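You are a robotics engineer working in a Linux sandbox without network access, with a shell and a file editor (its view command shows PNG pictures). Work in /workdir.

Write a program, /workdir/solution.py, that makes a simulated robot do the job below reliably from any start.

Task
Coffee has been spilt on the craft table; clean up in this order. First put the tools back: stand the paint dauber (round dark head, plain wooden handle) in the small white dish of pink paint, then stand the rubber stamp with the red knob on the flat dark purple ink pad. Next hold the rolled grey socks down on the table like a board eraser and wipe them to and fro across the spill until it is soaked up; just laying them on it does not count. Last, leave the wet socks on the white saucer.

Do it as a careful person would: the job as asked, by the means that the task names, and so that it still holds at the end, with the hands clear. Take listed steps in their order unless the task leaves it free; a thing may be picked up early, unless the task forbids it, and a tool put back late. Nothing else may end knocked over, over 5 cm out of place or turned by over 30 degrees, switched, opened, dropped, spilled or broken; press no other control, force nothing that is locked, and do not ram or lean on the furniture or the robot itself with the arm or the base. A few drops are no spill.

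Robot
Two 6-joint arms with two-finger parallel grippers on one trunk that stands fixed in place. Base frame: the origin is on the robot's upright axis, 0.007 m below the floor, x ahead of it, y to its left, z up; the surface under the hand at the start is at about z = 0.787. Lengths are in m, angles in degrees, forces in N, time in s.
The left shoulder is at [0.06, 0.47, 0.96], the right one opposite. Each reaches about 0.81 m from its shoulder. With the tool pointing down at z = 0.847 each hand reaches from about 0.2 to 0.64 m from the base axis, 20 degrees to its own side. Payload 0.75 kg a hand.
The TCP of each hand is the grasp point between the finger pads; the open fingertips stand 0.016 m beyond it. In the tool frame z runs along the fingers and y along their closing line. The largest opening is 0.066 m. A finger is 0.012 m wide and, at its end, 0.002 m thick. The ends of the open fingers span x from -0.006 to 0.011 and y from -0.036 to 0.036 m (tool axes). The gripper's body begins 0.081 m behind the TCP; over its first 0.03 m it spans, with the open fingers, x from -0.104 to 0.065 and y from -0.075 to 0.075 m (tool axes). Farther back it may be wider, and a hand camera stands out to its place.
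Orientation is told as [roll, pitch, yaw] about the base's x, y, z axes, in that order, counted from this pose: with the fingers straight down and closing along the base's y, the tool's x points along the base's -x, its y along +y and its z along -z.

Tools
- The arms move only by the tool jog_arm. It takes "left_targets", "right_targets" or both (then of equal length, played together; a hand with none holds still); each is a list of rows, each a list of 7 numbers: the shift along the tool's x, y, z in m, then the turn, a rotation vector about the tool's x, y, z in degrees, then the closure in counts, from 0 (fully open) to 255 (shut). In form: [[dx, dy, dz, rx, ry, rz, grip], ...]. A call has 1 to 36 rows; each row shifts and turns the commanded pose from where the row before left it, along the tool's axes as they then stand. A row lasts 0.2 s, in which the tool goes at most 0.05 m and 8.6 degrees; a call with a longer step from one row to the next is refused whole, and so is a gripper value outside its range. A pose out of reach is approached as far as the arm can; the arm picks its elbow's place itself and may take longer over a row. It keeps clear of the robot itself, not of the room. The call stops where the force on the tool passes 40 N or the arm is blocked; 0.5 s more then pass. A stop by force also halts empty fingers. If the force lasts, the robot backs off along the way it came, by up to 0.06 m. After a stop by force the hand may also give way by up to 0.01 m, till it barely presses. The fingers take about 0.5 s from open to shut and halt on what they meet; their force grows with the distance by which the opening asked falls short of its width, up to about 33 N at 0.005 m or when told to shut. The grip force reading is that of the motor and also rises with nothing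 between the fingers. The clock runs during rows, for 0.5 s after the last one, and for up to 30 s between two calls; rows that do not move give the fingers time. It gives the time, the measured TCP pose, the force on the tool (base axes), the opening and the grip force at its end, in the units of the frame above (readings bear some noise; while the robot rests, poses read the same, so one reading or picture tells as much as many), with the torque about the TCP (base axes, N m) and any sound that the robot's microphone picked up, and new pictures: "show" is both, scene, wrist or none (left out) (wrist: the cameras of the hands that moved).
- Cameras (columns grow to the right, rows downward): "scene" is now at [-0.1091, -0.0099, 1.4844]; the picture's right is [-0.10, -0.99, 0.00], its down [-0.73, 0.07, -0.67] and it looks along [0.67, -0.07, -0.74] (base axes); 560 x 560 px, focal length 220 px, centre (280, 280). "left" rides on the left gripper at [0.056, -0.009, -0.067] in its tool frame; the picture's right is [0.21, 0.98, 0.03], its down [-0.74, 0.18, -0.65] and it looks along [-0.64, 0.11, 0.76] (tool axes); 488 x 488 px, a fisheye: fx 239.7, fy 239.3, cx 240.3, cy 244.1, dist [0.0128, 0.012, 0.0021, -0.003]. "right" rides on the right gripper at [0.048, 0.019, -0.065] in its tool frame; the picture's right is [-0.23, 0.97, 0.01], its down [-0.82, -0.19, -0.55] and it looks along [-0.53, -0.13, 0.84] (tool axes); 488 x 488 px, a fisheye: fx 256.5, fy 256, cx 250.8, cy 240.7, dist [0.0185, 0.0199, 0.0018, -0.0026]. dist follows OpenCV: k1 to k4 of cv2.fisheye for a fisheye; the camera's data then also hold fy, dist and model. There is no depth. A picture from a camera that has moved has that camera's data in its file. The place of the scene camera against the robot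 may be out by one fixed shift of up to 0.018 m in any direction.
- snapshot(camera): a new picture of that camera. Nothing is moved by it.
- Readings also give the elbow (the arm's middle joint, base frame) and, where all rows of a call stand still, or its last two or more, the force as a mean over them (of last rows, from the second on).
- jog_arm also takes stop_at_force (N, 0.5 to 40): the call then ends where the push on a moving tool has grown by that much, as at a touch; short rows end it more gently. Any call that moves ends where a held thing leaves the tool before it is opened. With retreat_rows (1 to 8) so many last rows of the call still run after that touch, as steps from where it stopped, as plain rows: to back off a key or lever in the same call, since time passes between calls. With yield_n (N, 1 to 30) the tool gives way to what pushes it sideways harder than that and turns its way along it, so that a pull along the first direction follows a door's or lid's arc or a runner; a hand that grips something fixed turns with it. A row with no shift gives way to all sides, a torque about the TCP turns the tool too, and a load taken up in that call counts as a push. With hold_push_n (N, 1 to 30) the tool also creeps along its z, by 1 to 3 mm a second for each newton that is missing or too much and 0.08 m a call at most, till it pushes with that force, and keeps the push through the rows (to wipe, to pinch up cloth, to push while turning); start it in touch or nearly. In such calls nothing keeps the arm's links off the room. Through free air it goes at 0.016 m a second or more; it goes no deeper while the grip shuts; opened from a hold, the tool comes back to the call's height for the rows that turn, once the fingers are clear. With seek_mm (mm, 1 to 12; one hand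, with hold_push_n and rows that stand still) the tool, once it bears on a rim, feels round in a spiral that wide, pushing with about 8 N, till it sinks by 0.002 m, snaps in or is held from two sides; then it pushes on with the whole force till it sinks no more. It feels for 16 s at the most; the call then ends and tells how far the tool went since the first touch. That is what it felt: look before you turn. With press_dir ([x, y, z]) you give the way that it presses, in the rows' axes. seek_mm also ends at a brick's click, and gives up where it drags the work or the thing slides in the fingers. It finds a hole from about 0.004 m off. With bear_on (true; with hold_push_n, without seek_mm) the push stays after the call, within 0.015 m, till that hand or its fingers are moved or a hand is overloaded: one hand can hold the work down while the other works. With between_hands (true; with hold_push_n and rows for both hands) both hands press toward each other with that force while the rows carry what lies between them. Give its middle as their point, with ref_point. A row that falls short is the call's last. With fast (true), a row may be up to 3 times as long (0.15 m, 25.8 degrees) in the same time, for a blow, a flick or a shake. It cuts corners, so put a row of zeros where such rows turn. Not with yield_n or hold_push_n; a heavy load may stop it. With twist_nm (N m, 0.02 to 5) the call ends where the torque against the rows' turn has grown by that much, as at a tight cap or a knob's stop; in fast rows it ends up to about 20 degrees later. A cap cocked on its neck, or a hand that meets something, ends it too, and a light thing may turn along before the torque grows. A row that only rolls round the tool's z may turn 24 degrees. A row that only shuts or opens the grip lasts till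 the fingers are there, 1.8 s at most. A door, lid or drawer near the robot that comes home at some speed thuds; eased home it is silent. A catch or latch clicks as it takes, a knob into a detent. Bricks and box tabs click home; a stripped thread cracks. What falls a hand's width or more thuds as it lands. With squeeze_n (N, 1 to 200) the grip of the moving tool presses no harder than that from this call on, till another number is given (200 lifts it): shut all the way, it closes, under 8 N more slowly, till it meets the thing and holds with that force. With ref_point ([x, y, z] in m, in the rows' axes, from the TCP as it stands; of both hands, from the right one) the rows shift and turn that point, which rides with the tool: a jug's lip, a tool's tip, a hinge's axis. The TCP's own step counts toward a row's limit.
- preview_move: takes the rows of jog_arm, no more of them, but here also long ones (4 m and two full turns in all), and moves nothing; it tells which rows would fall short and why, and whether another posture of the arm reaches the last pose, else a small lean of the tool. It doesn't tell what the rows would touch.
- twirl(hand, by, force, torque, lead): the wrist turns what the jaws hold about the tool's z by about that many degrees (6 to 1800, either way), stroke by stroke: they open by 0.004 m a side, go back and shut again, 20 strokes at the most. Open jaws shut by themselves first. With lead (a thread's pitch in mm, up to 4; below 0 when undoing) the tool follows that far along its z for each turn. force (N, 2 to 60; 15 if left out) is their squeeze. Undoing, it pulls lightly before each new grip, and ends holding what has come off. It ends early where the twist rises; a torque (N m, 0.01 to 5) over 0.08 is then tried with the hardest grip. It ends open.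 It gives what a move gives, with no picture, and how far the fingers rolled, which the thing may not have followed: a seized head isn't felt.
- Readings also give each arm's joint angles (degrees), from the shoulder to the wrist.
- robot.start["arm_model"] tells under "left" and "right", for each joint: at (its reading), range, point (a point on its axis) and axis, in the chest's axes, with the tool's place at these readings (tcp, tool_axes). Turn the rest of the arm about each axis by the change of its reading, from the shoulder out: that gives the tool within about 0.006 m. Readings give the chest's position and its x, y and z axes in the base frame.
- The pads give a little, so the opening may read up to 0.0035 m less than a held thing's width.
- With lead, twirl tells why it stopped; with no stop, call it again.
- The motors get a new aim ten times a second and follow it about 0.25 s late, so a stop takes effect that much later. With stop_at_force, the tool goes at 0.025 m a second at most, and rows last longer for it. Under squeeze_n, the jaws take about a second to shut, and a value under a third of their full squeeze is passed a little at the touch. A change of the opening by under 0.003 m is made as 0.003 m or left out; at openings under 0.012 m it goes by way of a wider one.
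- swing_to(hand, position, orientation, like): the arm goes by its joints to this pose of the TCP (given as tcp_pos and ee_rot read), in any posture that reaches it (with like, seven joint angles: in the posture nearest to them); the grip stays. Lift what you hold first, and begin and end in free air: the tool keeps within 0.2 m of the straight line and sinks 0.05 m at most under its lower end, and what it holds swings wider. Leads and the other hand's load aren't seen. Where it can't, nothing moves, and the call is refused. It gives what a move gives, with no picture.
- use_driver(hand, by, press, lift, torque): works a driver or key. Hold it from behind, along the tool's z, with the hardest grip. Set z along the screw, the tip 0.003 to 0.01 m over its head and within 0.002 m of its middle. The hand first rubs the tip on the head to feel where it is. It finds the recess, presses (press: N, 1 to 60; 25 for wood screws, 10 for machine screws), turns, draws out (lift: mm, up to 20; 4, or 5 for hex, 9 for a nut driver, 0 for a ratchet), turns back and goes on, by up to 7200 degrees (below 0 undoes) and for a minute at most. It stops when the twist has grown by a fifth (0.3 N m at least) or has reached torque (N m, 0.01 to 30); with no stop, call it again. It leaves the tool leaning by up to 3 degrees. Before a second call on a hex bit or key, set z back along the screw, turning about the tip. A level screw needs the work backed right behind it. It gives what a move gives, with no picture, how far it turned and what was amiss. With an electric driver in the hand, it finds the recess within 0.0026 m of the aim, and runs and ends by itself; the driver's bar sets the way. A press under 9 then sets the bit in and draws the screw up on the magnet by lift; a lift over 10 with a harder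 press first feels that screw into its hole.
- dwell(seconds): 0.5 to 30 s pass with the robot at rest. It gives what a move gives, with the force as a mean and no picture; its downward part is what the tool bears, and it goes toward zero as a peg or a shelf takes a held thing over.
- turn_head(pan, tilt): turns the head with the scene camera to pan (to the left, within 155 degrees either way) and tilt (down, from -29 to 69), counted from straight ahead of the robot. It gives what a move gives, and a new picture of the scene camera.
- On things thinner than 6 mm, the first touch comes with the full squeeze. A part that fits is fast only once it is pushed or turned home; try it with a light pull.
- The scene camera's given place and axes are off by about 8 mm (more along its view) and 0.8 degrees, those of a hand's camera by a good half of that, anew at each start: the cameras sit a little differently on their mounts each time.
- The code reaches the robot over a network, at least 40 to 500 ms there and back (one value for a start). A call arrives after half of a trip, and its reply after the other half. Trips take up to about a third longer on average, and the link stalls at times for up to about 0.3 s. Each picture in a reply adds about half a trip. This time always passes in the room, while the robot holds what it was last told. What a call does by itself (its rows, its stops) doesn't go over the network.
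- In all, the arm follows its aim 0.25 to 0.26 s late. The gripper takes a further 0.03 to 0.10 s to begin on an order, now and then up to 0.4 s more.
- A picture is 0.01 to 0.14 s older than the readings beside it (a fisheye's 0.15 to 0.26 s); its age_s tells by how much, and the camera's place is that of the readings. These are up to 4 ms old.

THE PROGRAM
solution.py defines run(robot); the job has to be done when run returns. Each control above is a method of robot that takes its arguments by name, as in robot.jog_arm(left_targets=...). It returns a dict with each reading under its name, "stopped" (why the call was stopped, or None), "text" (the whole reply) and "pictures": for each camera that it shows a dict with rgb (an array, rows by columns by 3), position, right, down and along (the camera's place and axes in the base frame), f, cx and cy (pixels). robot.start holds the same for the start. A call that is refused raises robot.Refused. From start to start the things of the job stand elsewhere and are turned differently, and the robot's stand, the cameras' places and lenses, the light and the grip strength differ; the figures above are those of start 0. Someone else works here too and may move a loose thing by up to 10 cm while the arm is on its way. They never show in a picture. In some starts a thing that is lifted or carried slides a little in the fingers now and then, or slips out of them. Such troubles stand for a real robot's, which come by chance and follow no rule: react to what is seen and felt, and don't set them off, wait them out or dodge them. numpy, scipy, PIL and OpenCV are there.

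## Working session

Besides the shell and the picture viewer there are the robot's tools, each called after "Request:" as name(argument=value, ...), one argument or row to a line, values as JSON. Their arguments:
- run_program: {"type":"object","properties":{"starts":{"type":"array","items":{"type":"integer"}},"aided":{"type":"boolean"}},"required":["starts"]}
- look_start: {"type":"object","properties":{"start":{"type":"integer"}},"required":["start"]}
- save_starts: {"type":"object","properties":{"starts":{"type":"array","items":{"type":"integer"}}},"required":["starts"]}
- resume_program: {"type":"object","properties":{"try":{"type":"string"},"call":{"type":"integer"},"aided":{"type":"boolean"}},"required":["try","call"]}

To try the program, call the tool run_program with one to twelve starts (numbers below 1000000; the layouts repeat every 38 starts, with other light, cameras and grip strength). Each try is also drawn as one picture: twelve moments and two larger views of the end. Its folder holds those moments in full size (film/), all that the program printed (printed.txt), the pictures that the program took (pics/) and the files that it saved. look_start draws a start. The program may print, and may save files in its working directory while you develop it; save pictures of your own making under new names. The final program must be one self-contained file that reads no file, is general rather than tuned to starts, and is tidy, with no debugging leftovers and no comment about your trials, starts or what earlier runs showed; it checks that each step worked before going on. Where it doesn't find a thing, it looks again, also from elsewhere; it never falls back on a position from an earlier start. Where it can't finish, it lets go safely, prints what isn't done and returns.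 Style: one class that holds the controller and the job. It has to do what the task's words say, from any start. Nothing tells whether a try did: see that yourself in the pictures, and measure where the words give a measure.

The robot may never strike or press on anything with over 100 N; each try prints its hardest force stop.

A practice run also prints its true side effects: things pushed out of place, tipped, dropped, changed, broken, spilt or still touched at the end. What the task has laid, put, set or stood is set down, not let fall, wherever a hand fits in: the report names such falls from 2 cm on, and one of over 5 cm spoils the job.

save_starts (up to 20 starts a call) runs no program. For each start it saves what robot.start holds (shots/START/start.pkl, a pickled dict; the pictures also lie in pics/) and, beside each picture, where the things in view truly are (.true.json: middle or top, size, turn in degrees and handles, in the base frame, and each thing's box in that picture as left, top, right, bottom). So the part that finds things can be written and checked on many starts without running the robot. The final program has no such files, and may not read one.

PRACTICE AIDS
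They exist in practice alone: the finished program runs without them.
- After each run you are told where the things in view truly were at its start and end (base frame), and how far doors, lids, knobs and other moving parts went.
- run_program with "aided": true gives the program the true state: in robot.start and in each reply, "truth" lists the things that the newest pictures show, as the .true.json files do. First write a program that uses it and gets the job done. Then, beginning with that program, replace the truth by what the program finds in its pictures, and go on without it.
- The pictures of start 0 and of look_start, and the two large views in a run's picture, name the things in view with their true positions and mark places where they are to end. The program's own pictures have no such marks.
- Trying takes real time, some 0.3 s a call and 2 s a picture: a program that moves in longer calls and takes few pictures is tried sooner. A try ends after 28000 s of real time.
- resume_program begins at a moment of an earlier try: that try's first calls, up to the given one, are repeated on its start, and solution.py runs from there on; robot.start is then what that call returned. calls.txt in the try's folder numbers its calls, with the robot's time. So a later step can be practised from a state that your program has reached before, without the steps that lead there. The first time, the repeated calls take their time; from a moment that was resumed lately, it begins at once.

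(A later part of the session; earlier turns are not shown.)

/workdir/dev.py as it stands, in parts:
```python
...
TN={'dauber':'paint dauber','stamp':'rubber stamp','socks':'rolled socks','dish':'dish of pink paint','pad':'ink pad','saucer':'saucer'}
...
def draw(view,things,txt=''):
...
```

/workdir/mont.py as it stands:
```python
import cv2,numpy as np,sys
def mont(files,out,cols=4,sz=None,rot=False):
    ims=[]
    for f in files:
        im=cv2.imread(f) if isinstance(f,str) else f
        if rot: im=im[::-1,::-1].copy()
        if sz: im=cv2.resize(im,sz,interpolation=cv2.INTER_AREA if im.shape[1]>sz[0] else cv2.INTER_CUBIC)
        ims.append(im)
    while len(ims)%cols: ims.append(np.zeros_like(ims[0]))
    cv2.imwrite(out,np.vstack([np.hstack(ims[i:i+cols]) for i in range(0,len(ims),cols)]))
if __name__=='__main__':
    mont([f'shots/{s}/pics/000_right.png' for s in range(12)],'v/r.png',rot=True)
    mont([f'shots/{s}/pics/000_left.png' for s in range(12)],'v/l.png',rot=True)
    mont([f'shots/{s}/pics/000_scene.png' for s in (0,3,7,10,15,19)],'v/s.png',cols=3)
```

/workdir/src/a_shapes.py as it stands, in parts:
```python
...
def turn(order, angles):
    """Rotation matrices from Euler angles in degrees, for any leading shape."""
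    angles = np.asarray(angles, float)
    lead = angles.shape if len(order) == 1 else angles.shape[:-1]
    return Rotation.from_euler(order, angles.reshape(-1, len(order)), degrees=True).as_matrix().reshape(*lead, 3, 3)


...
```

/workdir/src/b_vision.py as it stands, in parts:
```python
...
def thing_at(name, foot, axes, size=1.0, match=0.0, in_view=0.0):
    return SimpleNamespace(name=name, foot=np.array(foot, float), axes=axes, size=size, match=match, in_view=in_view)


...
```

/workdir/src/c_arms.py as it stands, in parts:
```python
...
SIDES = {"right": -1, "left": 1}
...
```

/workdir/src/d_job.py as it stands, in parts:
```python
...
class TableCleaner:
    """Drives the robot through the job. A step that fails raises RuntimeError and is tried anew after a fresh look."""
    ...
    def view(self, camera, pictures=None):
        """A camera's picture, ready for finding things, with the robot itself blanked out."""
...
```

```bash
cd /workdir; cut -c1-150 runs/004_start2/trace.txt | grep -v '^ *<\(dish\|pad\|saucer\)'
```

```text
 #0 t0.0 > survey
  #1 r to [ 0.33 -0.47  1.05  0.    0.  ] miss [-2.1  0.1  4. ] play [-1. -1.  1.] bias [-0.   -0.75 -0.  ] F13 op 0.0659
  #2 l to [0.33 0.47 1.05 0.   0.  ] miss [-1.7  0.1  3.1] play [ 1. -1.  1.] bias [-0.   -0.75 -0.  ] F13 op 0.0659
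  #3 scene moved []
       <dauber [ 0.474 -0.136  0.781] m0.84 v1.00 lean 0 yaw 10 err [10.  7.  4.] truetilt 0>
       <stamp [ 0.567 -0.19   0.78 ] m0.93 v1.00 lean 0 yaw -5 err [8. 7. 3.] truetilt 0>
       <socks [ 0.311 -0.249  0.78 ] m0.91 v1.00 lean 0 yaw 87 err [6. 5. 3.] truetilt 0>
  wet 1077 of 1071
 #3 t7.3 > pick dauber
  #3 plan_pick = (right [ 0.477 -0.133  0.84  38.891 25.   ])
  #4 r to [ 0.456 -0.15   0.92  38.891 25.   ] miss [-1.2 -2.4 -1.6] play [1. 1. 1.] bias [-0.01 -0.45  0.27] F6 op 0.0659
  #4 scene moved []
       <dauber [ 0.476 -0.136  0.78 ] m0.98 v0.86 lean 0 yaw -9 err [12.  7.  3.] truetilt 0>
       <stamp [ 0.567 -0.19   0.78 ] m0.93 v1.00 lean 0 yaw -5 err [8. 7. 3.] truetilt 0>
       <socks [ 0.311 -0.249  0.78 ] m0.91 v1.00 lean 0 yaw 87 err [6. 5. 3.] truetilt 0>
  #4 sight = <dauber [ 0.461 -0.137  0.783] m0.97 v1.00 lean 4 yaw 10 err [-3.  6.  6.] truetilt 0>
  #5 r to [ 0.456 -0.147  0.882 38.891 25.   ] miss [ 1.   0.3 -0.4] play [1. 1. 1.] bias [ 0.09 -0.25 -0.29] F7 op 0.0659
  #5 sight_again = <dauber [ 0.463 -0.141  0.782] m0.98 v1.00 lean 5 yaw 12 err [-1.  2.  5.] truetilt 0>
  #6 r to [ 0.469 -0.143  0.841 38.891 25.   ] miss [-1.4 -0.2 -1.2] play [-1.  1. -1.] bias [ 0.13 -0.39 -0.12] F14 op 0.0659
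  #6 sight_again = <dauber [ 0.465 -0.144  0.782] m0.95 v1.00 lean 4 yaw 21 err [ 1. -1.  5.] truetilt 0>
  #7 r to [ 0.47  -0.146  0.841 38.891 25.   ] miss [0.8 1.8 0.5] play [-1.   0.1 -1. ] bias [ 0.06 -0.35 -0.39] F7 op 0.0659
  #7 sight_again = <dauber [ 0.465 -0.144  0.782] m0.96 v1.00 lean 4 yaw 27 err [ 1. -1.  5.] truetilt 0>
  #7 t22.1 > set_grip right 255
 #8 t24.0 > deliver
  #9 r to [ 0.471 -0.144  0.899 38.891 25.   ] miss [ 0.8 -1.3 -3. ] play [-1. -1. -1.] bias [-0.03 -0.5  -0.05] F9 op 0.0138
  #10 r to [ 0.495 -0.056  0.899 42.729 25.1  ] miss [0.5 0.2 1.9] play [ 1.  1. -1.] bias [ 0.11 -0.66 -0.24] F12 op 0.0138
  #10 scene moved []
       <dauber [ 0.476 -0.136  0.78 ] m0.98 v0.86 lean 0 yaw -9 err [-15. -78. -56.] truetilt 0>
       <stamp [ 0.567 -0.19   0.78 ] m0.93 v1.00 lean 0 yaw -5 err [8. 7. 3.] truetilt 0>
       <socks [ 0.311 -0.249  0.78 ] m0.91 v1.00 lean 0 yaw 88 err [6. 5. 3.] truetilt 0>
  #10 sight_again = <dauber [ 0.489 -0.057  0.841] m0.95 v1.00 lean 4 yaw 46 err [-2.  1.  5.] truetilt 0>
  #10 sight = <dish [ 0.507 -0.049  0.778] m0.98 v0.37 lean 4 yaw -5 err [-3.  5.  1.] truetilt 0>
  #11 r to [ 0.513 -0.049  0.879 42.729 25.487] miss [-0.9  0.5 -0.6] play [-1.  1. -1.] bias [ 0.12 -0.65  0.02] F22 op 0.0138
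  #11 t31.1 > lower_to_touch right [ 0.513 -0.049  0.844 42.729 25.487]
   #12 r to [ 0.513 -0.049  0.858 42.729 25.487] miss [-0.7  0.6  0.2] play [-1.  1.  1.] bias [ 0.05 -0.63 -0.1 ] F6 op 0.0138
   #13 r to [ 0.513 -0.049  0.854 42.729 25.487] miss [-0.3 -0.5  0. ] play [-1.  1.  1.] bias [-0.02 -0.61 -0.12] F5 op 0.0138
   #14 r to [ 0.513 -0.049  0.85  42.729 25.487] miss [-0.1 -0.4  0.4] play [-1.  1.  1.] bias [-0.02 -0.61 -0.12] F7 op 0.0138
   #15 r to [ 0.513 -0.049  0.846 42.729 25.487] miss [ 0.2 -0.3  0.9] play [-1.  1.  1.] bias [-0.02 -0.61 -0.12] F7 op 0.0138
   #16 r to [ 0.513 -0.049  0.842 42.729 25.487] miss [0.9 0.2 3.7] play [-1.  1.  1.] bias [-0.02 -0.61 -0.12] F12 op 0.0138
   #17 r to [ 0.513 -0.049  0.838 42.729 25.487] miss [2.  0.6 7.4] play [-1.  1.  1.] bias [-0.02 -0.61 -0.12] F10 op 0.0131
  #18 r to [ 0.515 -0.048  0.845 42.729 25.487] miss [-0.4 -0.3  0.1] play [-1.  1.  1.] bias [-0.02 -0.61 -0.12] F20 op 0.0131
  #18 t39.5 > let_go
   #18 t39.5 > set_grip right 0
  #20 r to [ 0.496 -0.067  0.911 42.729 25.487] miss [ 0.3 -0.1 -3.8] play [-1. -1.  1.] bias [-0.02 -0.61 -0.12] F23 op 0.0659
  #20 sight_again = <dauber [ 0.508 -0.043  0.788] m0.90 v1.00 lean 2 yaw 14 err [-0.  4.  8.] truetilt 4>
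  #20 sight_again = <dish [ 0.506 -0.05   0.786] m0.99 v0.54 lean 4 yaw -0 err [-4.  4.  9.] truetilt 0>
 #20 t43.8 > survey
  #21 r to [ 0.33 -0.47  1.05  0.    0.  ] miss [-0.7  0.2  6.1] play [-1. -1.  1.] bias [ 0.01 -0.78 -0.33] F13 op 0.0659
  #22 scene moved []
       <dauber [ 0.52  -0.04   0.787] m0.88 v1.00 lean 0 yaw 13 err [12.  7.  7.] truetilt 4>
       <stamp [ 0.567 -0.19   0.78 ] m0.94 v1.00 lean 0 yaw -5 err [8. 7. 3.] truetilt 0>
       <socks [ 0.311 -0.249  0.78 ] m0.91 v1.00 lean 0 yaw 87 err [6. 5. 3.] truetilt 0>
  wet 1093 of 1083
 #22 t48.6 > survey
  #23 scene moved []
       <dauber [ 0.52  -0.04   0.787] m0.88 v1.00 lean 0 yaw 25 err [12.  7.  7.] truetilt 4>
       <stamp [ 0.567 -0.19   0.78 ] m0.91 v1.00 lean 0 yaw -5 err [8. 7. 3.] truetilt 0>
       <socks [ 0.311 -0.249  0.78 ] m0.90 v1.00 lean 0 yaw 87 err [6. 5. 3.] truetilt 0>
  wet 1089 of 1079
 #23 t48.6 > pick stamp
  #23 plan_pick = (right [ 0.556 -0.19   0.832 28.939 25.   ])
  #24 r to [ 0.533 -0.203  0.912 28.939 25.   ] miss [-2.9 -2.4 -1.8] play [1. 1. 1.] bias [-0.02 -0.66  0.37] F4 op 0.0659
  #24 scene moved []
       <dauber [ 0.52  -0.04   0.787] m0.88 v1.00 lean 0 yaw 31 err [12.  7.  7.] truetilt 4>
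       <stamp [ 0.567 -0.19   0.78 ] m0.91 v1.00 lean 0 yaw -5 err [8. 7. 3.] truetilt 0>
       <socks [ 0.311 -0.249  0.78 ] m0.91 v1.00 lean 0 yaw 87 err [6. 5. 3.] truetilt 0>
  #24 sight = <stamp [ 0.55  -0.194  0.787] m0.97 v1.00 lean 5 yaw -15 err [-9.  3. 10.] truetilt 0>
  #25 r to [ 0.543 -0.203  0.878 28.939 25.   ] miss [-0.1  1.1 -0.6] play [-1.  1. -1.] bias [ 0.04 -0.3  -0.49] F15 op 0.0659
  #25 sight_again = <stamp [ 0.553 -0.197  0.785] m0.98 v1.00 lean 5 yaw -15 err [-6.  0.  8.] truetilt 0>
  #26 r to [ 0.557 -0.199  0.836 28.939 25.   ] miss [-0.  -0.2 -0. ] play [-1.  1. -1.] bias [-0.05 -0.38 -0.43] F15 op 0.0659
  #26 sight_again = <stamp [ 0.555 -0.201  0.782] m0.98 v1.00 lean 5 yaw -36 err [-4. -4.  5.] truetilt 0>
  #27 r to [ 0.56  -0.203  0.833 28.939 25.   ] miss [-0.1  0.4  0.7] play [-1.  1. -1.] bias [-0.04 -0.37 -0.45] F12 op 0.0659
  #27 sight_again = <stamp [ 0.556 -0.201  0.782] m0.97 v1.00 lean 4 yaw -33 err [-3. -4.  5.] truetilt 0>
  #27 t63.9 > set_grip right 255
 #28 t65.9 > deliver
  #29 r to [ 0.561 -0.203  0.889 28.939 25.   ] miss [ 0.1  0.  -5. ] play [-1. -1. -1.] bias [-0.07 -0.34 -0.4 ] F9 op 0.025
  #30 r to [ 0.421  0.021  0.889 52.765 24.9  ] miss [2.3 0.6 1.9] play [ 1.  1. -1.] bias [-0.07 -0.62 -0.63] F22 op 0.025
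  #31 r to [ 0.421  0.021  0.868 52.765 24.9  ] miss [ 0.4 -1.3  0.7] play [1. 1. 1.] bias [ 0.04 -0.82  0.  ] F6 op 0.025
  #31 scene moved []
       <dauber [ 0.52  -0.04   0.787] m0.88 v1.00 lean 0 yaw 31 err [12.  7.  7.] truetilt 4>
       <stamp [ 0.567 -0.19   0.78 ] m0.91 v1.00 lean 0 yaw -5 err [ 146. -212.  -32.] truetilt 3>
       <socks [ 0.311 -0.249  0.78 ] m0.92 v1.00 lean 0 yaw 85 err [6. 5. 3.] truetilt 0>
  #31 sight_again = <stamp [0.416 0.018 0.818] m0.98 v0.90 lean 2 yaw 70 err [-5. -4.  6.] truetilt 3>
  #31 t73.7 > lower_to_touch right [ 0.431  0.028  0.833 52.765 25.926]
   #32 r to [ 0.431  0.028  0.847 52.765 25.926] miss [-1.   0.2 -0.5] play [-1.  1. -1.] bias [ 0.12 -0.66 -0.19] F14 op 0.025
   #33 r to [ 0.431  0.028  0.843 52.765 25.926] miss [0.7 1.  0.7] play [-1.  1.  1.] bias [ 0.05 -0.62 -0.33] F6 op 0.025
   #34 r to [ 0.431  0.028  0.839 52.765 25.926] miss [0.5 0.3 0.6] play [-1.  1.  1.] bias [ 0.05 -0.62 -0.33] F7 op 0.025
   #35 r to [ 0.431  0.028  0.835 52.765 25.926] miss [0.6 0.5 0.9] play [-1.  1.  1.] bias [ 0.05 -0.62 -0.33] F6 op 0.025
   #36 r to [ 0.431  0.028  0.831 52.765 25.926] miss [0.8 0.5 2.5] play [-1.  1.  1.] bias [ 0.05 -0.62 -0.33] F10 op 0.025
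   #37 r to [ 0.431  0.028  0.827 52.765 25.926] miss [1.2 1.2 6.3] play [-1.  1.  1.] bias [ 0.05 -0.62 -0.33] F10 op 0.025
  #38 r to [ 0.432  0.029  0.833 52.765 25.926] miss [-0.2 -0.2  0.1] play [-1.  1.  1.] bias [ 0.05 -0.62 -0.33] F15 op 0.025
  #38 t83.0 > let_go
   #38 t83.0 > set_grip right 0
  #40 r to [ 0.417  0.009  0.901 52.765 25.926] miss [ 1.1  0.5 -3.4] play [-0.7 -1.   1. ] bias [ 0.05 -0.62 -0.33] F22 op 0.0659
 #40 t87.3 > survey
  #41 r to [ 0.33 -0.47  1.05  0.    0.  ] miss [-0.4  0.9  5.8] play [-1. -1.  1.] bias [ 0.1  -0.93 -0.26] F13 op 0.0659
  #42 scene moved []
       <dauber [ 0.52  -0.04   0.787] m0.88 v1.00 lean 0 yaw 32 err [12.  7.  7.] truetilt 4>
       <stamp [0.441 0.041 0.78 ] m0.95 v1.00 lean 0 yaw 96 err [10.  9.  3.] truetilt 0>
       <socks [ 0.311 -0.249  0.78 ] m0.91 v1.00 lean 0 yaw 87 err [6. 5. 3.] truetilt 0>
  wet 1094 of 1084
 #42 t92.6 > pick stamp
  #42 plan_pick = (left [  0.429   0.036   0.832 -48.406  15.   ])
  #43 l to [  0.418   0.048   0.912 -48.406  15.   ] miss [-0.5  1.2  1.3] play [-1.  1.  1.] bias [-0.01 -0.51  0.2 ] F7 op 0.0659
  #43 scene moved []
       <dauber [ 0.52  -0.038  0.786] m0.94 v0.62 lean 0 yaw -4 err [12.  9.  6.] truetilt 4>
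       <stamp [0.441 0.041 0.78 ] m0.95 v1.00 lean 0 yaw 96 err [10.  9.  3.] truetilt 0>
       <socks [ 0.311 -0.249  0.78 ] m0.91 v1.00 lean 0 yaw 88 err [6. 5. 3.] truetilt 0>
  #43 sight = <stamp [0.43  0.032 0.782] m0.98 v1.00 lean 1 yaw 6 err [-1. -0.  5.] truetilt 0>
  #44 l to [  0.425   0.036   0.873 -48.406  15.   ] miss [-0.2  2.5 -1.3] play [-1.  1. -1.] bias [-0.05 -0.28 -0.01] F18 op 0.0659
  #44 sight_again = <stamp [0.43  0.032 0.78 ] m0.97 v1.00 lean 1 yaw 12 err [-1. -0.  3.] truetilt 0>
  #45 l to [  0.431   0.03    0.831 -48.406  15.   ] miss [ 0.3 -0.7 -0.3] play [-1.  1. -1.] bias [-0.16 -0.05 -0.61] F20 op 0.0659
  #45 sight_again = <stamp [0.429 0.032 0.778] m0.92 v1.00 lean 0 yaw 26 err [-2.  0.  1.] truetilt 0>
  #45 t105.7 > set_grip left 255
 #46 t107.5 > deliver
  #47 l to [  0.432   0.029   0.899 -48.406  15.   ] miss [-0.6 -0.2 -5.2] play [-1. -1. -1.] bias [-0.14 -0.18 -0.41] F8 op 0.0253
  #48 l to [  0.434   0.138   0.899 -40.007  14.8  ] miss [ 1.  -4.4  4.2] play [ 1. -1.  1.] bias [-0.09 -0.33 -0.85] F19 op 0.0253
  #48 scene moved []
       <dauber [ 0.52  -0.04   0.787] m0.88 v1.00 lean 0 yaw -4 err [12.  7.  7.] truetilt 4>
       <stamp [0.441 0.041 0.78 ] m0.95 v1.00 lean 0 yaw 96 err [  7. -95. -69.] truetilt 2>
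       <socks [ 0.311 -0.249  0.78 ] m0.91 v1.00 lean 0 yaw 88 err [6. 5. 3.] truetilt 0>
  #48 sight_again = <stamp [0.433 0.136 0.85 ] m0.97 v0.83 lean 2 yaw -29 err [-1. -0.  1.] truetilt 2>
  #48 sight = <pad [0.443 0.13  0.776] m0.77 v0.19 lean 0 yaw 72 err [ 3. -2. -1.] truetilt 1>
  #49 l to [  0.445   0.127   0.879 -40.007  13.56 ] miss [-1.8  1.1  1.1] play [ 1.  1. -1.] bias [ 0.14 -0.56  0.13] F18 op 0.0253
  #49 t115.0 > lower_to_touch left [  0.445   0.127   0.844 -40.007  13.56 ]
   #50 l to [  0.445   0.127   0.858 -40.007  13.56 ] miss [ 0.5 -0.2  1.1] play [1. 1. 1.] bias [ 0.17 -0.24 -0.26] F6 op 0.0253
   #51 l to [  0.445   0.127   0.854 -40.007  13.56 ] miss [-0.8  1.3 -1.6] play [1. 1. 1.] bias [ 0.15 -0.22 -0.12] F6 op 0.0253
   #52 l to [  0.445   0.127   0.85  -40.007  13.56 ] miss [-0.5  1.   0.3] play [1. 1. 1.] bias [ 0.15 -0.22 -0.12] F6 op 0.0253
   #53 l to [  0.445   0.127   0.846 -40.007  13.56 ] miss [-0.1  0.7  0.3] play [1. 1. 1.] bias [ 0.15 -0.22 -0.12] F7 op 0.0253
   #54 l to [  0.445   0.127   0.842 -40.007  13.56 ] miss [0.4 0.5 3.7] play [1. 1. 1.] bias [ 0.15 -0.22 -0.12] F9 op 0.0253
  #55 l to [  0.446   0.127   0.846 -40.007  13.56 ] miss [ 0.  -0.1  0. ] play [1. 1. 1.] bias [ 0.15 -0.22 -0.12] F5 op 0.0253
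  #55 t122.2 > let_go
   #55 t122.2 > set_grip left 0
  #57 l to [  0.434   0.137   0.915 -40.007  13.56 ] miss [ 0.1  0.9 -1.2] play [ 0.5 -1.  -1. ] bias [ 0.15 -0.22 -0.12] F8 op 0.0656
  #57 sight_again = <stamp [0.443 0.129 0.796] m0.97 v1.00 lean 2 yaw -9 err [-1. -1.  4.] truetilt 1>
  #57 sight_again = <pad [0.444 0.129 0.775] m0.98 v0.27 lean 1 yaw 72 err [ 4. -2. -2.] truetilt 1>
 #57 t126.3 > survey
  #58 l to [0.33 0.47 1.05 0.   0.  ] miss [-0.7  1.7  3.1] play [ 1. -1.  1.] bias [ 0.09 -0.21 -0.31] F13 op 0.0656
  #59 scene moved []
       <dauber [ 0.52  -0.04   0.787] m0.88 v1.00 lean 0 yaw 7 err [12.  7.  7.] truetilt 4>
       <stamp [0.456 0.141 0.796] m0.88 v1.00 lean 0 yaw -3 err [12. 11.  4.] truetilt 1>
       <socks [ 0.311 -0.249  0.78 ] m0.91 v1.00 lean 0 yaw 87 err [6. 5. 3.] truetilt 0>
  wet 1092 of 1081
 #59 t130.5 > survey
  #60 scene moved []
       <dauber [ 0.52  -0.04   0.787] m0.86 v1.00 lean 0 yaw 7 err [12.  7.  7.] truetilt 4>
       <stamp [0.456 0.141 0.796] m0.90 v1.00 lean 0 yaw 32 err [12. 11.  4.] truetilt 1>
       <socks [ 0.311 -0.249  0.78 ] m0.91 v1.00 lean 0 yaw 88 err [6. 5. 3.] truetilt 0>
  wet 1092 of 1082
 #60 t130.5 > pick socks
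  #60 plan_pick = (right [ 0.297 -0.248  0.815 87.53  25.   ])
  #61 r to [ 0.295 -0.275  0.895 87.53  25.   ] miss [-3.  -2.   0.5] play [1. 1. 1.] bias [-0.03 -0.85  0.44] F6 op 0.0659
  #61 scene moved []
       <dauber [ 0.52  -0.039  0.787] m0.88 v1.00 lean 0 yaw -3 err [12.  8.  7.] truetilt 4>
       <stamp [0.456 0.141 0.796] m0.91 v1.00 lean 0 yaw -3 err [12. 11.  4.] truetilt 1>
       <socks [ 0.31  -0.248  0.779] m0.93 v0.81 lean 0 yaw 80 err [5. 6. 2.] truetilt 0>
  #61 sight = <socks [ 0.309 -0.253  0.789] m0.90 v1.00 lean 3 yaw 88 err [ 4.  1. 12.] truetilt 0>
  #62 r to [ 0.31  -0.261  0.861 88.472 25.   ] miss [-0.9 -0.8 -0.6] play [ 1.  1. -1.] bias [ 0.04 -0.34 -0.01] F10 op 0.0659
  #62 sight_again = <socks [ 0.308 -0.26   0.79 ] m0.89 v1.00 lean 9 yaw 85 err [ 3. -6. 13.] truetilt 0>
  #63 r to [ 0.311 -0.251  0.822 88.472 25.   ] miss [0.2 0.4 0.3] play [1. 1. 1.] bias [ 0.08 -0.28 -0.21] F7 op 0.0659
  #63 sight_again = <socks [ 0.309 -0.267  0.787] m0.89 v0.95 lean 14 yaw 75 err [  4. -13.  10.] truetilt 0>
  #64 r to [ 0.312 -0.255  0.818 88.472 25.   ] miss [-0.4  1.5  0.5] play [-1.  1.  1.] bias [ 0.05 -0.28 -0.15] F7 op 0.0659
  #64 sight_again = <socks [ 0.31  -0.27   0.786] m0.90 v0.93 lean 17 yaw 80 err [  5. -16.   9.] truetilt 0>
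  #64 t146.6 > set_grip right 255
 #65 t148.5 > wipe
  strokes (arr(184, 5))
  #66 r to [ 0.312 -0.254  0.841 88.472 25.   ] miss [1.6 0.  0.9] play [-1. -1. -1.] bias [-0.17 -0.24 -0.09] F11 op 0.0378
  #67 r to [ 0.365 -0.223  0.841 39.003 25.1  ] miss [-1.  -2.8 -2.3] play [ 1.  1. -1.] bias [-0.06 -0.27  0.14] F11 op 0.0378
  #68 r to [ 0.365 -0.223  0.841 39.003 25.1  ] miss [ 0.2 -0.5 -0.3] play [ 1.  1. -1.] bias [ 0.14 -0.28 -0.32] F12 op 0.0378
  #68 scene moved []
       <dauber [ 0.52  -0.039  0.786] m0.88 v1.00 lean 0 yaw 7 err [12.  8.  6.] truetilt 4>
       <stamp [0.456 0.141 0.796] m0.88 v1.00 lean 0 yaw 14 err [12. 11.  4.] truetilt 1>
       <socks [ 0.31  -0.248  0.779] m0.93 v0.81 lean 0 yaw 80 err [-53. -30. -20.] truetilt 4>
  #68 t154.4 > lower_to_touch right [ 0.365 -0.223  0.816 39.003 25.1  ]
   #69 r to [ 0.365 -0.223  0.83  39.003 25.1  ] miss [0.1 1.  1. ] play [1. 1. 1.] bias [ 0.2  -0.29 -0.35] F6 op 0.0378
   #70 r to [ 0.365 -0.223  0.826 39.003 25.1  ] miss [-0.8  0.3 -0.3] play [1. 1. 1.] bias [ 0.1  -0.24 -0.22] F7 op 0.0378
   #71 r to [ 0.365 -0.223  0.822 39.003 25.1  ] miss [-0.9  0.3  0.1] play [1. 1. 1.] bias [ 0.1  -0.24 -0.22] F7 op 0.0378
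   #72 r to [ 0.365 -0.223  0.818 39.003 25.1  ] miss [-0.3  0.3 -0.1] play [1. 1. 1.] bias [ 0.1  -0.24 -0.22] F8 op 0.0378
   #73 r to [ 0.365 -0.223  0.814 39.003 25.1  ] miss [0.8 1.4 3.6] play [1. 1. 1.] bias [ 0.1  -0.24 -0.22] F15 op 0.0378
   #74 r to [ 0.365 -0.223  0.81  39.003 25.1  ] miss [2.1 2.4 7.3] play [1. 1. 1.] bias [ 0.1  -0.24 -0.22] F20 op 0.0378
  #75 r to [ 0.399 -0.21   0.81  37.409 25.1  ] miss [1.5 4.2 7.2] play [-1.  1. -1.] bias [ 0.1  -0.24 -0.22] F18 op 0.0378
  #76 r to [ 0.38  -0.187  0.811 41.449 25.1  ] miss [1.2 7.2 7.2] play [-1.   0.7 -1. ] bias [ 0.1  -0.24 -0.22] F9 op 0.0378
  #77 r to [ 0.273 -0.061  0.811 62.486 25.1  ] miss [-0.8  8.2  6.5] play [ 0.  1. -1.] bias [ 0.1  -0.24 -0.22] F10 op 0.0378
  #78 r to [ 0.392 -0.101  0.81  47.998 25.1  ] miss [7.8 2.5 7.7] play [ 1.  1. -1.] bias [ 0.1  -0.24 -0.22] F11 op 0.0378
  #79 r to [ 0.436 -0.146  0.811 40.741 25.1  ] miss [3.5 6.2 7.1] play [-1.   0.1 -1. ] bias [ 0.1  -0.24 -0.22] F5 op 0.0378
  #80 r to [ 0.306 -0.     0.811 62.368 25.1  ] miss [-0.9  3.9  6.9] play [ 0. -0.  0.] bias [ 0.1  -0.24 -0.22] F13 op 0.0378
  #81 r to [ 0.416 -0.065  0.811 48.657 25.1  ] miss [ 5.6 -0.3  7. ] play [1.  0.4 0. ] bias [ 0.1  -0.24 -0.22] F15 op 0.0378
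  #82 r to [ 0.482 -0.136  0.811 38.408 25.1  ] miss [0.8 6.7 7. ] play [-1.   0.6 -1. ] bias [ 0.1  -0.24 -0.22] F17 op 0.0378
  #82 t205.6 > survey
   #83 r to [ 0.482 -0.129  0.87  38.408 25.1  ] miss [ 0.8  0.9 -6.7] play [-1. -1. -1.] bias [ 0.1  -0.24 -0.22] F11 op 0.0378
   #84 r to [ 0.4   -0.389  0.87  13.396 25.1  ] miss [1.5 3.8 5.3] play [-1. -1.  1.] bias [ 0.08 -0.82 -0.24] F15 op 0.0378
   #85 scene moved []
        <dauber [ 0.53  -0.035  0.787] m0.91 v1.00 lean 0 yaw -10 err [12.  8.  7.] truetilt 5>
        <stamp [0.456 0.141 0.796] m0.91 v1.00 lean 0 yaw 32 err [12. 11.  4.] truetilt 1>
        <socks [ 0.31  -0.248  0.779] m0.93 v0.81 lean 0 yaw 80 err [-91. 132. -56.] truetilt 3>
   wet 0 of 1082
 #85 t211.1 > deliver
  #86 r to [ 0.298  0.13   0.858 67.611 25.1  ] miss [ 7.3 -4.9 -8.2] play [ 1.  1. -1.] bias [-0.42 -0.5   0.36] F26 op 0.0378
  #86 scene moved []
       <dauber [ 0.53  -0.035  0.787] m0.91 v1.00 lean 0 yaw -10 err [12.  8.  7.] truetilt 5>
       <stamp [0.456 0.141 0.796] m0.91 v1.00 lean 0 yaw 32 err [12. 11.  4.] truetilt 1>
       <socks [ 0.31  -0.248  0.779] m0.93 v0.81 lean 0 yaw 80 err [   5. -373.  -28.] truetilt 5>
  #86 t219.3 > lower_to_touch right [ 0.302  0.141  0.823 67.611 25.1  ]
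   #87 r to [ 0.302  0.141  0.837 67.611 25.1  ] miss [ 2.   2.5 -1.1] play [ 1.  1. -1.] bias [ 0.2  -0.54 -0.71] F29 op 0.0378
   #88 r to [ 0.302  0.141  0.833 67.611 25.1  ] miss [ 0.3 -0.4 -4.5] play [1. 1. 1.] bias [ 0.26 -1.27  0.57] F24 op 0.0378
   #89 r to [ 0.302  0.141  0.829 67.611 25.1  ] miss [ 0.3 -0.4 -0.7] play [1. 1. 1.] bias [ 0.26 -1.27  0.57] F21 op 0.0378
   #90 r to [ 0.302  0.141  0.825 67.611 25.1  ] miss [ 0.4 -0.   3.2] play [1. 1. 1.] bias [ 0.26 -1.27  0.57] F19 op 0.0378
   #91 r to [ 0.302  0.141  0.821 67.611 25.1  ] miss [ 0.5 -0.   7.1] play [1. 1. 1.] bias [ 0.26 -1.27  0.57] F19 op 0.0378
  #92 r to [ 0.303  0.141  0.828 67.611 25.1  ] miss [-0.2  0.   0.1] play [1. 1. 1.] bias [ 0.26 -1.27  0.57] F8 op 0.0378
  #92 t227.1 > let_go
   #92 t227.1 > set_grip right 0
  #94 r to [ 0.293  0.117  0.895 67.611 25.1  ] miss [-1.3 -0.5 -5.4] play [ 1. -1.  1.] bias [ 0.26 -1.27  0.57] F28 op 0.0659
 #94 t231.4 > survey
  #95 r to [ 0.33 -0.47  1.05  0.    0.  ] miss [-0.7  3.2  7.7] play [-1. -1.  1.] bias [ 0.19 -1.29 -0.12] F11 op 0.0659
  #96 scene moved ['socks']
       <dauber [ 0.53  -0.035  0.787] m0.93 v1.00 lean 0 yaw -10 err [12.  8.  7.] truetilt 5>
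       <stamp [0.456 0.141 0.795] m0.91 v1.00 lean 0 yaw 14 err [12. 11.  3.] truetilt 1>
       <socks [0.293 0.137 0.781] m0.87 v1.00 lean 0 yaw 88 err [-11.  -0.  -2.] truetilt 7>
  wet 0 of 1082
 mounts {'right': array([-0.006,  0.   ,  0.011]), 'left': array([-0.001,  0.003,  0.002])} cpu 21.88117051 time 237.5
```

View /workdir/runs/004_start2/film.png

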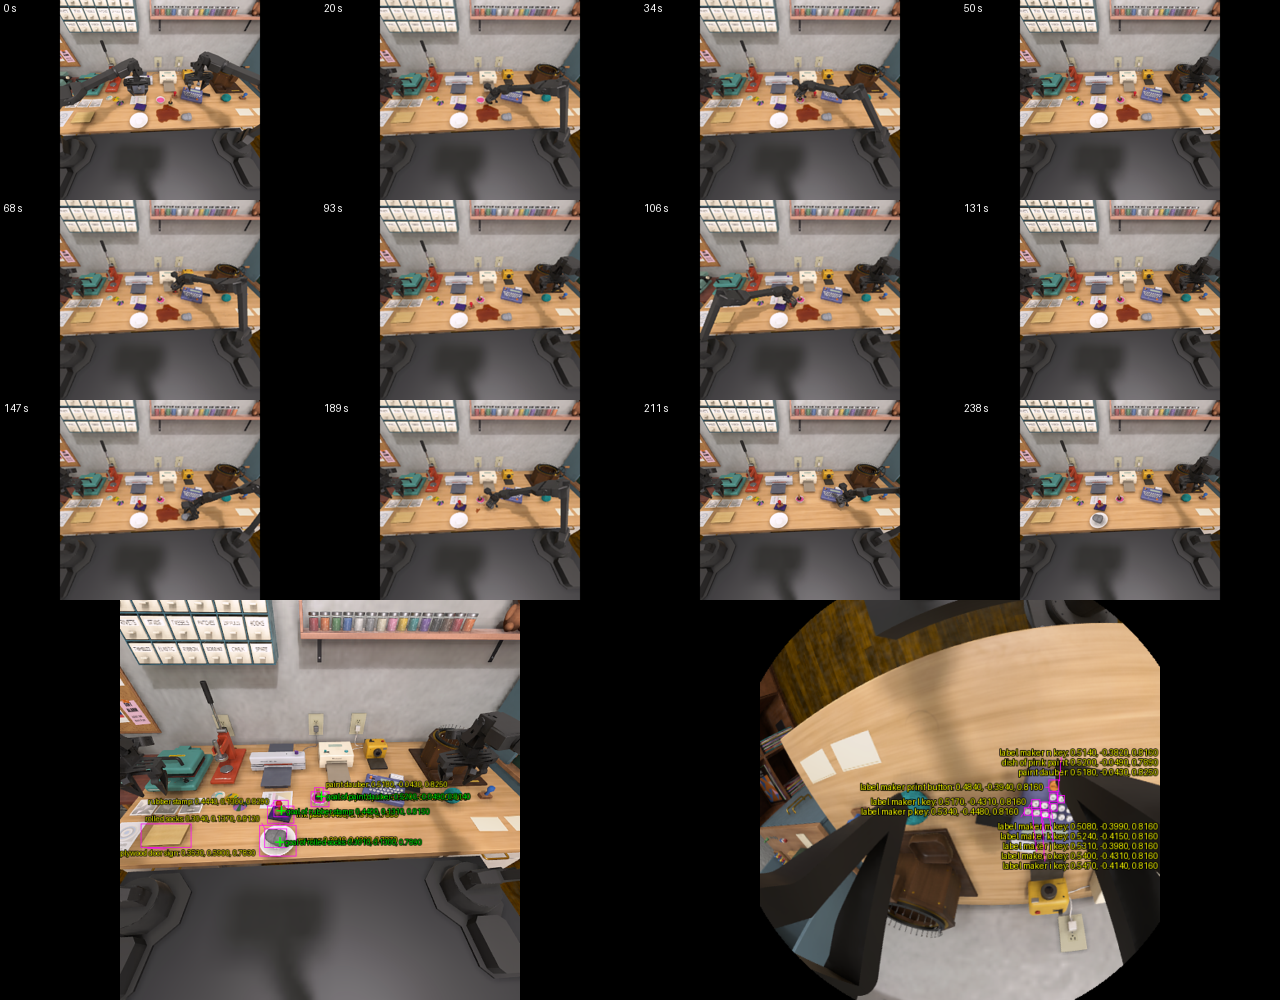

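```bash
cd /workdir && cat >> dev.py <<'EOF'
class _R: Refused=KeyError
def load(run):
    run=glob.glob(f'/workdir/runs/{run}')[0]
    D=pickle.load(open(run+'/log.pkl','rb'))
    for c in('scene','left','right'):
        fs=sorted(glob.glob(f'{run}/pics/*_{c}.png')); es=[e for e in D['log'] if c in e['pics']]
        assert len(fs)==len(es),(len(fs),len(es))
        for f,e in zip(fs,es): e['pics'][c]['file']=f
    return D
def job_at(D,i):
    r=_R(); r.start=[e['r'] for e in D['log'][:i+1] if 'right_tcp_pos' in e['r']][-1]
    j=TableCleaner(r); j.gains=D['gains']
    for h in SIDES: j.arms[h].mount=D['mounts'][h]
    return j
def view_at(D,i,c=None):
    P=D['log'][i]['pics']; c=c or [k for k in P if k!='scene'][0]
    return job_at(D,i).view(c,{c:dict(P[c],rgb=cv2.imread(P[c]['file'])[...,::-1])})
def true_at(D,i,n):
    T=D['log'][i]['truth'][TN[n]]
    return thing_at(n,[*T['centre'][:2],T['foot_top_z'][0]],turn('z',T['yaw']+90*(n=='socks')))
EOF
grep -A2 "moved \['dauber" runs/004_start{6,10}/trace.txt | grep -v '<stamp' | cut -c1-160; grep -B3 "xx deliver.*stand well" runs/004_start10/trace.txt | cut -c1-150;  grep "sight = <\(pad\|dish\)" runs/004_start{6,10}/trace.txt | cut -c1-160; grep "sight.* <socks" runs/004_start{6,10}/trace.txt | cut -c1-160; python3 -c "
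from dev import *
D=load('004_start2'); print([(i,list(e['pics'])) for i,e in enumerate(D['log']) if e['pics']][:8])"
```

```text
runs/004_start6/trace.txt:  #44 scene moved ['dauber']
runs/004_start6/trace.txt-       <dauber [0.44  0.115 0.786] m0.76 v0.59 lean 0 yaw 6 err [-102.  108.    7.] truetilt 4>
--
runs/004_start6/trace.txt:  #48 scene moved ['dauber']
runs/004_start6/trace.txt-       <dauber [0.556 0.014 0.786] m0.90 v1.00 lean 0 yaw 11 err [14.  7.  7.] truetilt 4>
--
runs/004_start6/trace.txt:  #50 scene moved ['dauber']
runs/004_start6/trace.txt-       <dauber [0.44  0.115 0.786] m0.85 v0.54 lean 0 yaw 6 err [-102.  108.    7.] truetilt 4>
--
runs/004_start6/trace.txt:  #54 scene moved ['dauber']
runs/004_start6/trace.txt-       <dauber [0.556 0.014 0.786] m0.92 v1.00 lean 0 yaw 11 err [14.  7.  7.] truetilt 4>
--
runs/004_start10/trace.txt:  #28 scene moved ['dauber']
runs/004_start10/trace.txt-       <dauber [ 0.46  -0.095  0.786] m0.73 v0.54 lean 0 yaw -6 err [-43. 128.  -6.] truetilt 4>
--
runs/004_start10/trace.txt:  #32 scene moved ['dauber']
runs/004_start10/trace.txt-       <dauber [ 0.53  -0.222  0.786] m0.89 v1.00 lean 0 yaw 13 err [27.  1. -6.] truetilt 4>
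--
runs/004_start10/trace.txt:  #35 scene moved ['dauber']
runs/004_start10/trace.txt-       <dauber [ 0.46  -0.096  0.785] m0.71 v0.68 lean 0 yaw -32 err [-43. 127.  -7.] truetilt 4>
--
runs/004_start10/trace.txt:  #39 scene moved ['dauber']
runs/004_start10/trace.txt-       <dauber [ 0.53  -0.222  0.786] m0.91 v1.00 lean 0 yaw -23 err [27.  1. -6.] truetilt 4>
  #51 r to [ 0.481 -0.069  0.917 42.059 -4.872] miss [-16.4 -10.4  -9.4] play [-0.4 -1.  -1. ] bias [ 0.3  -0.55 -0.46] F27 op 0.0658
  #51 sight_again = <stamp [ 0.467 -0.068  0.808] m0.97 v1.00 lean 3 yaw -1 err [ 2. 13.  4.] truetilt 1>
  #51 sight_again = <pad [ 0.486 -0.063  0.791] m0.96 v0.25 lean 1 yaw 80 err [ 6. 13.  2.] truetilt 1>
  xx deliver RuntimeError('it does not stand well on the pad')
runs/004_start6/trace.txt:  #9 sight = <dish [0.551 0.002 0.767] m0.97 v0.50 lean 4 yaw 15 err [ 2. -9. -8.] truetilt 0>
runs/004_start6/trace.txt:  #56 sight = <pad [0.466 0.145 0.769] m0.93 v0.23 lean 0 yaw 94 err [ 4.  2. -6.] truetilt 0>
runs/004_start10/trace.txt:  #9 sight = <dish [ 0.503 -0.216  0.79 ] m0.99 v0.51 lean 0 yaw -5 err [5. 7. 1.] truetilt 0>
runs/004_start10/trace.txt:  #42 sight = <pad [ 0.483 -0.064  0.794] m0.99 v0.50 lean 0 yaw 80 err [ 3. 12.  5.] truetilt 1>
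runs/004_start10/trace.txt:  #61 sight = <pad [ 0.483 -0.064  0.797] m0.99 v0.32 lean 0 yaw 80 err [ 3. 12.  8.] truetilt 1>
runs/004_start6/trace.txt:  #69 sight = <socks [ 0.395 -0.338  0.78 ] m0.94 v1.00 lean 4 yaw 36 err [-3. -2.  5.] truetilt 0>
runs/004_start6/trace.txt:  #70 sight_again = <socks [ 0.398 -0.337  0.78 ] m0.93 v1.00 lean 7 yaw 37 err [-0. -1.  5.] truetilt 0>
runs/004_start6/trace.txt:  #71 sight_again = <socks [ 0.401 -0.336  0.778] m0.96 v0.97 lean 10 yaw 37 err [ 3. -0.  3.] truetilt 0>
runs/004_start6/trace.txt:  #102 sight = <socks [0.308 0.018 0.769] m0.87 v1.00 lean 5 yaw 93 err [ 2.  8. -6.] truetilt 0>
runs/004_start6/trace.txt:  #103 sight_again = <socks [0.304 0.016 0.77 ] m0.84 v1.00 lean 10 yaw 93 err [-2.  6. -5.] truetilt 0>
runs/004_start6/trace.txt:  #104 sight_again = <socks [0.305 0.02  0.774] m0.89 v1.00 lean 15 yaw 92 err [-1. 10. -1.] truetilt 0>
runs/004_start6/trace.txt:  #105 sight_again = <socks [0.3   0.019 0.773] m0.90 v0.97 lean 18 yaw 96 err [-6.  9. -2.] truetilt 0>
runs/004_start6/trace.txt:  #106 sight_again = <socks [0.299 0.018 0.774] m0.86 v0.97 lean 20 yaw 100 err [-7.  8. -1.] truetilt 0>
runs/004_start10/trace.txt:  #76 sight = <socks [ 0.263 -0.669  0.796] m0.90 v1.00 lean 4 yaw -20 err [ -9. -14.   7.] truetilt 0>
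runs/004_start10/trace.txt:  #77 sight_again = <socks [ 0.261 -0.665  0.797] m0.88 v1.00 lean 9 yaw -22 err [-11. -10.   8.] truetilt 0>
runs/004_start10/trace.txt:  #78 sight_again = <socks [ 0.257 -0.662  0.797] m0.88 v0.96 lean 15 yaw -21 err [-15.  -7.   8.] truetilt 0>
[(0, ['scene', 'right', 'left']), (3, ['scene']), (4, ['scene', 'right']), (5, ['right']), (6, ['right']), (7, ['right']), (10, ['scene', 'right']), (20, ['right'])]
```

```bash
cd /workdir && sed -n '/^ #22.*pick\|pick stamp/,/#52/p' runs/004_start10/trace.txt | grep -v '^       *<\|scene moved\|wet ' | head -52 | cut -c1-140; python3 -c "
from dev import *
ims=[]
D=load('004_start2')
for i,n in((48,'purple'),(61,'grey'),(63,'grey')):
    v=view_at(D,i); ims.append(draw(v,[],str(i)))
D=load('004_start10')
for i in (28,42,51): ims.append(draw(view_at(D,i),[],str(i)))
D=load('004_start6')
for i in (69,102): ims.append(draw(view_at(D,i),[],str(i)))
mont(ims,'v/a.png',cols=4,sz=(400,400))"
```

```text
 #22 t43.3 > pick stamp
  #22 plan_pick = (right [ 0.416 -0.404  0.84   8.99  15.   ])
  #23 r to [ 0.4   -0.407  0.92   8.99  15.   ] miss [-4.1  0.3  0.9] play [1. 1. 1.] bias [ 0.03 -1.07  0.66] F8 op 0.0658
  #23 sight = <stamp [ 0.411 -0.406  0.798] m0.97 v1.00 lean 2 yaw -22 err [3. 1. 9.] truetilt 0>
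  #24 r to [ 0.404 -0.406  0.889  8.99  15.   ] miss [-0.8  0.2  0.2] play [-0.9  1.   1. ] bias [-0.12 -0.51  0.17] F9 op 0.0658
  #24 sight_again = <stamp [ 0.409 -0.406  0.797] m0.97 v1.00 lean 3 yaw -23 err [1. 1. 8.] truetilt 0>
  #25 r to [ 0.41  -0.404  0.847  8.99  15.   ] miss [-0.3 -1.  -0.5] play [-0.2  1.   1. ] bias [-0.17 -0.4   0.07] F9 op 0.0658
  #25 sight_again = <stamp [ 0.407 -0.404  0.794] m0.99 v1.00 lean 3 yaw -27 err [-1.  3.  5.] truetilt 0>
  #25 t55.9 > set_grip right 255
 #26 t58.0 > deliver
  #27 r to [ 0.409 -0.405  0.909  8.99  15.   ] miss [-0.7 -0.1 -0.9] play [-0.2 -1.  -1. ] bias [-0.05 -0.4  -0.02] F13 op 0.0259
  #28 r to [ 0.479 -0.069  0.909 42.093 14.7  ] miss [ 2.8 -1.6 -5.2] play [ 1.  1. -1.] bias [-0.05 -0.38 -0.18] F28 op 0.0259
  xx deliver RuntimeError('the dauber has moved')
 #28 t65.5 > survey
  #29 r to [ 0.482 -0.07   0.961 42.093 14.7  ] miss [ 0.2  1.1 -7.3] play [ 1. -1. -1.] bias [ 0.18 -0.69 -0.32] F10 op 0.0259
  #30 r to [  0.4    -0.585   0.961 -18.69   14.7  ] miss [4.4 1.4 8.4] play [-1. -1.  1.] bias [ 0.13 -0.91 -0.91] F17 op 0.0259
   !! 31 jog_arm None ['heard: click']
  #31 r to [  0.4    -0.585   0.87  -18.69   14.7  ] miss [ 0.9 -2.  10.9] play [-1.  1.  1.] bias [-0.22 -0.99  0.37] F23 op 0.0245
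 #32 t77.5 > deliver
  #33 r to [  0.401  -0.587   0.957 -18.69   14.7  ] miss [ -7.6   3.3 -10.4] play [-1. -1. -1.] bias [-0.01 -0.17  1.16] F12 op 0.0243
  #34 r to [ 0.479 -0.069  0.957 42.083 14.7  ] miss [ 3.7  0.1 -6.6] play [ 1.  1. -1.] bias [-0.1   0.3  -0.88] F31 op 0.0241
  #35 r to [ 0.479 -0.069  0.909 42.083 14.7  ] miss [2.6 1.5 0.2] play [1. 1. 1.] bias [ 0.09 -0.27 -0.74] F10 op 0.0241
  xx deliver RuntimeError('the dauber has moved')
 #35 t90.0 > survey
  #36 r to [ 0.481 -0.067  0.962 42.083 14.7  ] miss [-0.6  0.1 -7.1] play [ 1. -1. -1.] bias [ 0.14 -0.75  0.16] F12 op 0.0241
  #37 r to [  0.4    -0.59    0.962 -19.369  14.7  ] miss [4.  0.9 7.3] play [-1. -1.  1.] bias [ 0.1  -0.71 -0.86] F16 op 0.0241
   !! 38 jog_arm None ['heard: click']
  #38 r to [  0.4    -0.59    0.87  -19.369  14.7  ] miss [-1.  -1.4  5.8] play [-1.  1.  1.] bias [-0.18 -0.81  0.29] F17 op 0.0236
 #39 t102.4 > deliver
  #40 r to [  0.399  -0.591   0.957 -19.369  14.7  ] miss [-3.3  1.6 -5.2] play [-1. -1. -1.] bias [ 0.03 -0.22  0.51] F12 op 0.0234
  #41 r to [ 0.479 -0.069  0.957 42.059 14.7  ] miss [ 2.3  0.4 -5.3] play [ 1.  1. -1.] bias [-0.02 -0.04 -0.45] F32 op 0.0221
  #42 r to [ 0.479 -0.069  0.909 42.059 14.7  ] miss [1.7 0.6 0.7] play [1. 1. 1.] bias [ 0.08 -0.45 -0.44] F10 op 0.0221
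  #42 sight_again = <stamp [ 0.483 -0.062  0.875] m0.88 v0.62 lean 20 yaw 20 err [-0. 15. 16.] truetilt 14>
  #42 sight = <pad [ 0.483 -0.064  0.794] m0.99 v0.50 lean 0 yaw 80 err [ 3. 12.  5.] truetilt 1>
  #43 r to [ 0.49  -0.062  0.879 42.059 -4.872] miss [-16.8 -16.9  -6.4] play [-1.  1. -1.] bias [ 0.14 -0.7   0.1 ] F38 op 0.0221
  #43 t118.3 > lower_to_touch right [ 0.49  -0.062  0.844 42.059 -4.872]
   #44 r to [ 0.49  -0.062  0.858 42.059 -4.872] miss [-14.7 -16.2  -3.5] play [-0.3  1.  -1. ] bias [ 0.18 -0.83  0.1 ] F34 op 0.0221
   #45 r to [ 0.49  -0.062  0.854 42.059 -4.872] miss [-14.1 -12.8  -2.4] play [-0.3  1.  -1. ] bias [ 0.3  -0.55 -0.46] F20 op 0.0221
   #46 r to [ 0.49  -0.062  0.85  42.059 -4.872] miss [-13.4 -10.9   1.3] play [-0.3  1.  -1. ] bias [ 0.3  -0.55 -0.46] F6 op 0.0221
   #47 r to [ 0.49  -0.062  0.846 42.059 -4.872] miss [-12.5 -10.7   1.8] play [-0.3  1.  -1. ] bias [ 0.3  -0.55 -0.46] F16 op 0.0221
   #48 r to [ 0.49  -0.062  0.842 42.059 -4.872] miss [-12.  -10.1   5.6] play [-0.3  1.  -1. ] bias [ 0.3  -0.55 -0.46] F12 op 0.0221
  #49 r to [ 0.478 -0.072  0.847 42.059 -4.872] miss [0.  0.2 0. ] play [-0.3  1.  -1. ] bias [ 0.3  -0.55 -0.46] F6 op 0.0221
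  #49 t125.9 > let_go
   #49 t125.9 > set_grip right 0
  #51 r to [ 0.481 -0.069  0.917 42.059 -4.872] miss [-16.4 -10.4  -9.4] play [-0.4 -1.  -1. ] bias [ 0.3  -0.55 -0.46] F27 op 0.0658
  #51 sight_again = <stamp [ 0.467 -0.068  0.808] m0.97 v1.00 lean 3 yaw -1 err [ 2. 13.  4.] truetilt 1>
  #51 sight_again = <pad [ 0.486 -0.063  0.791] m0.96 v0.25 lean 1 yaw 80 err [ 6. 13.  2.] truetilt 1>
  xx deliver RuntimeError('it does not stand well on the pad')
 #51 t130.4 > survey
  #52 r to [ 0.33 -0.47  1.05  0.    0.  ] miss [1.9 0.1 7.5] play [-1. -1.  1.] bias [ 0.03 -0.84 -0.46] F15 op 0.0658
 #53 t135.3 > pick stamp
  #53 plan_pick = (right [ 0.486 -0.069  0.845 26.615 15.   ])
```

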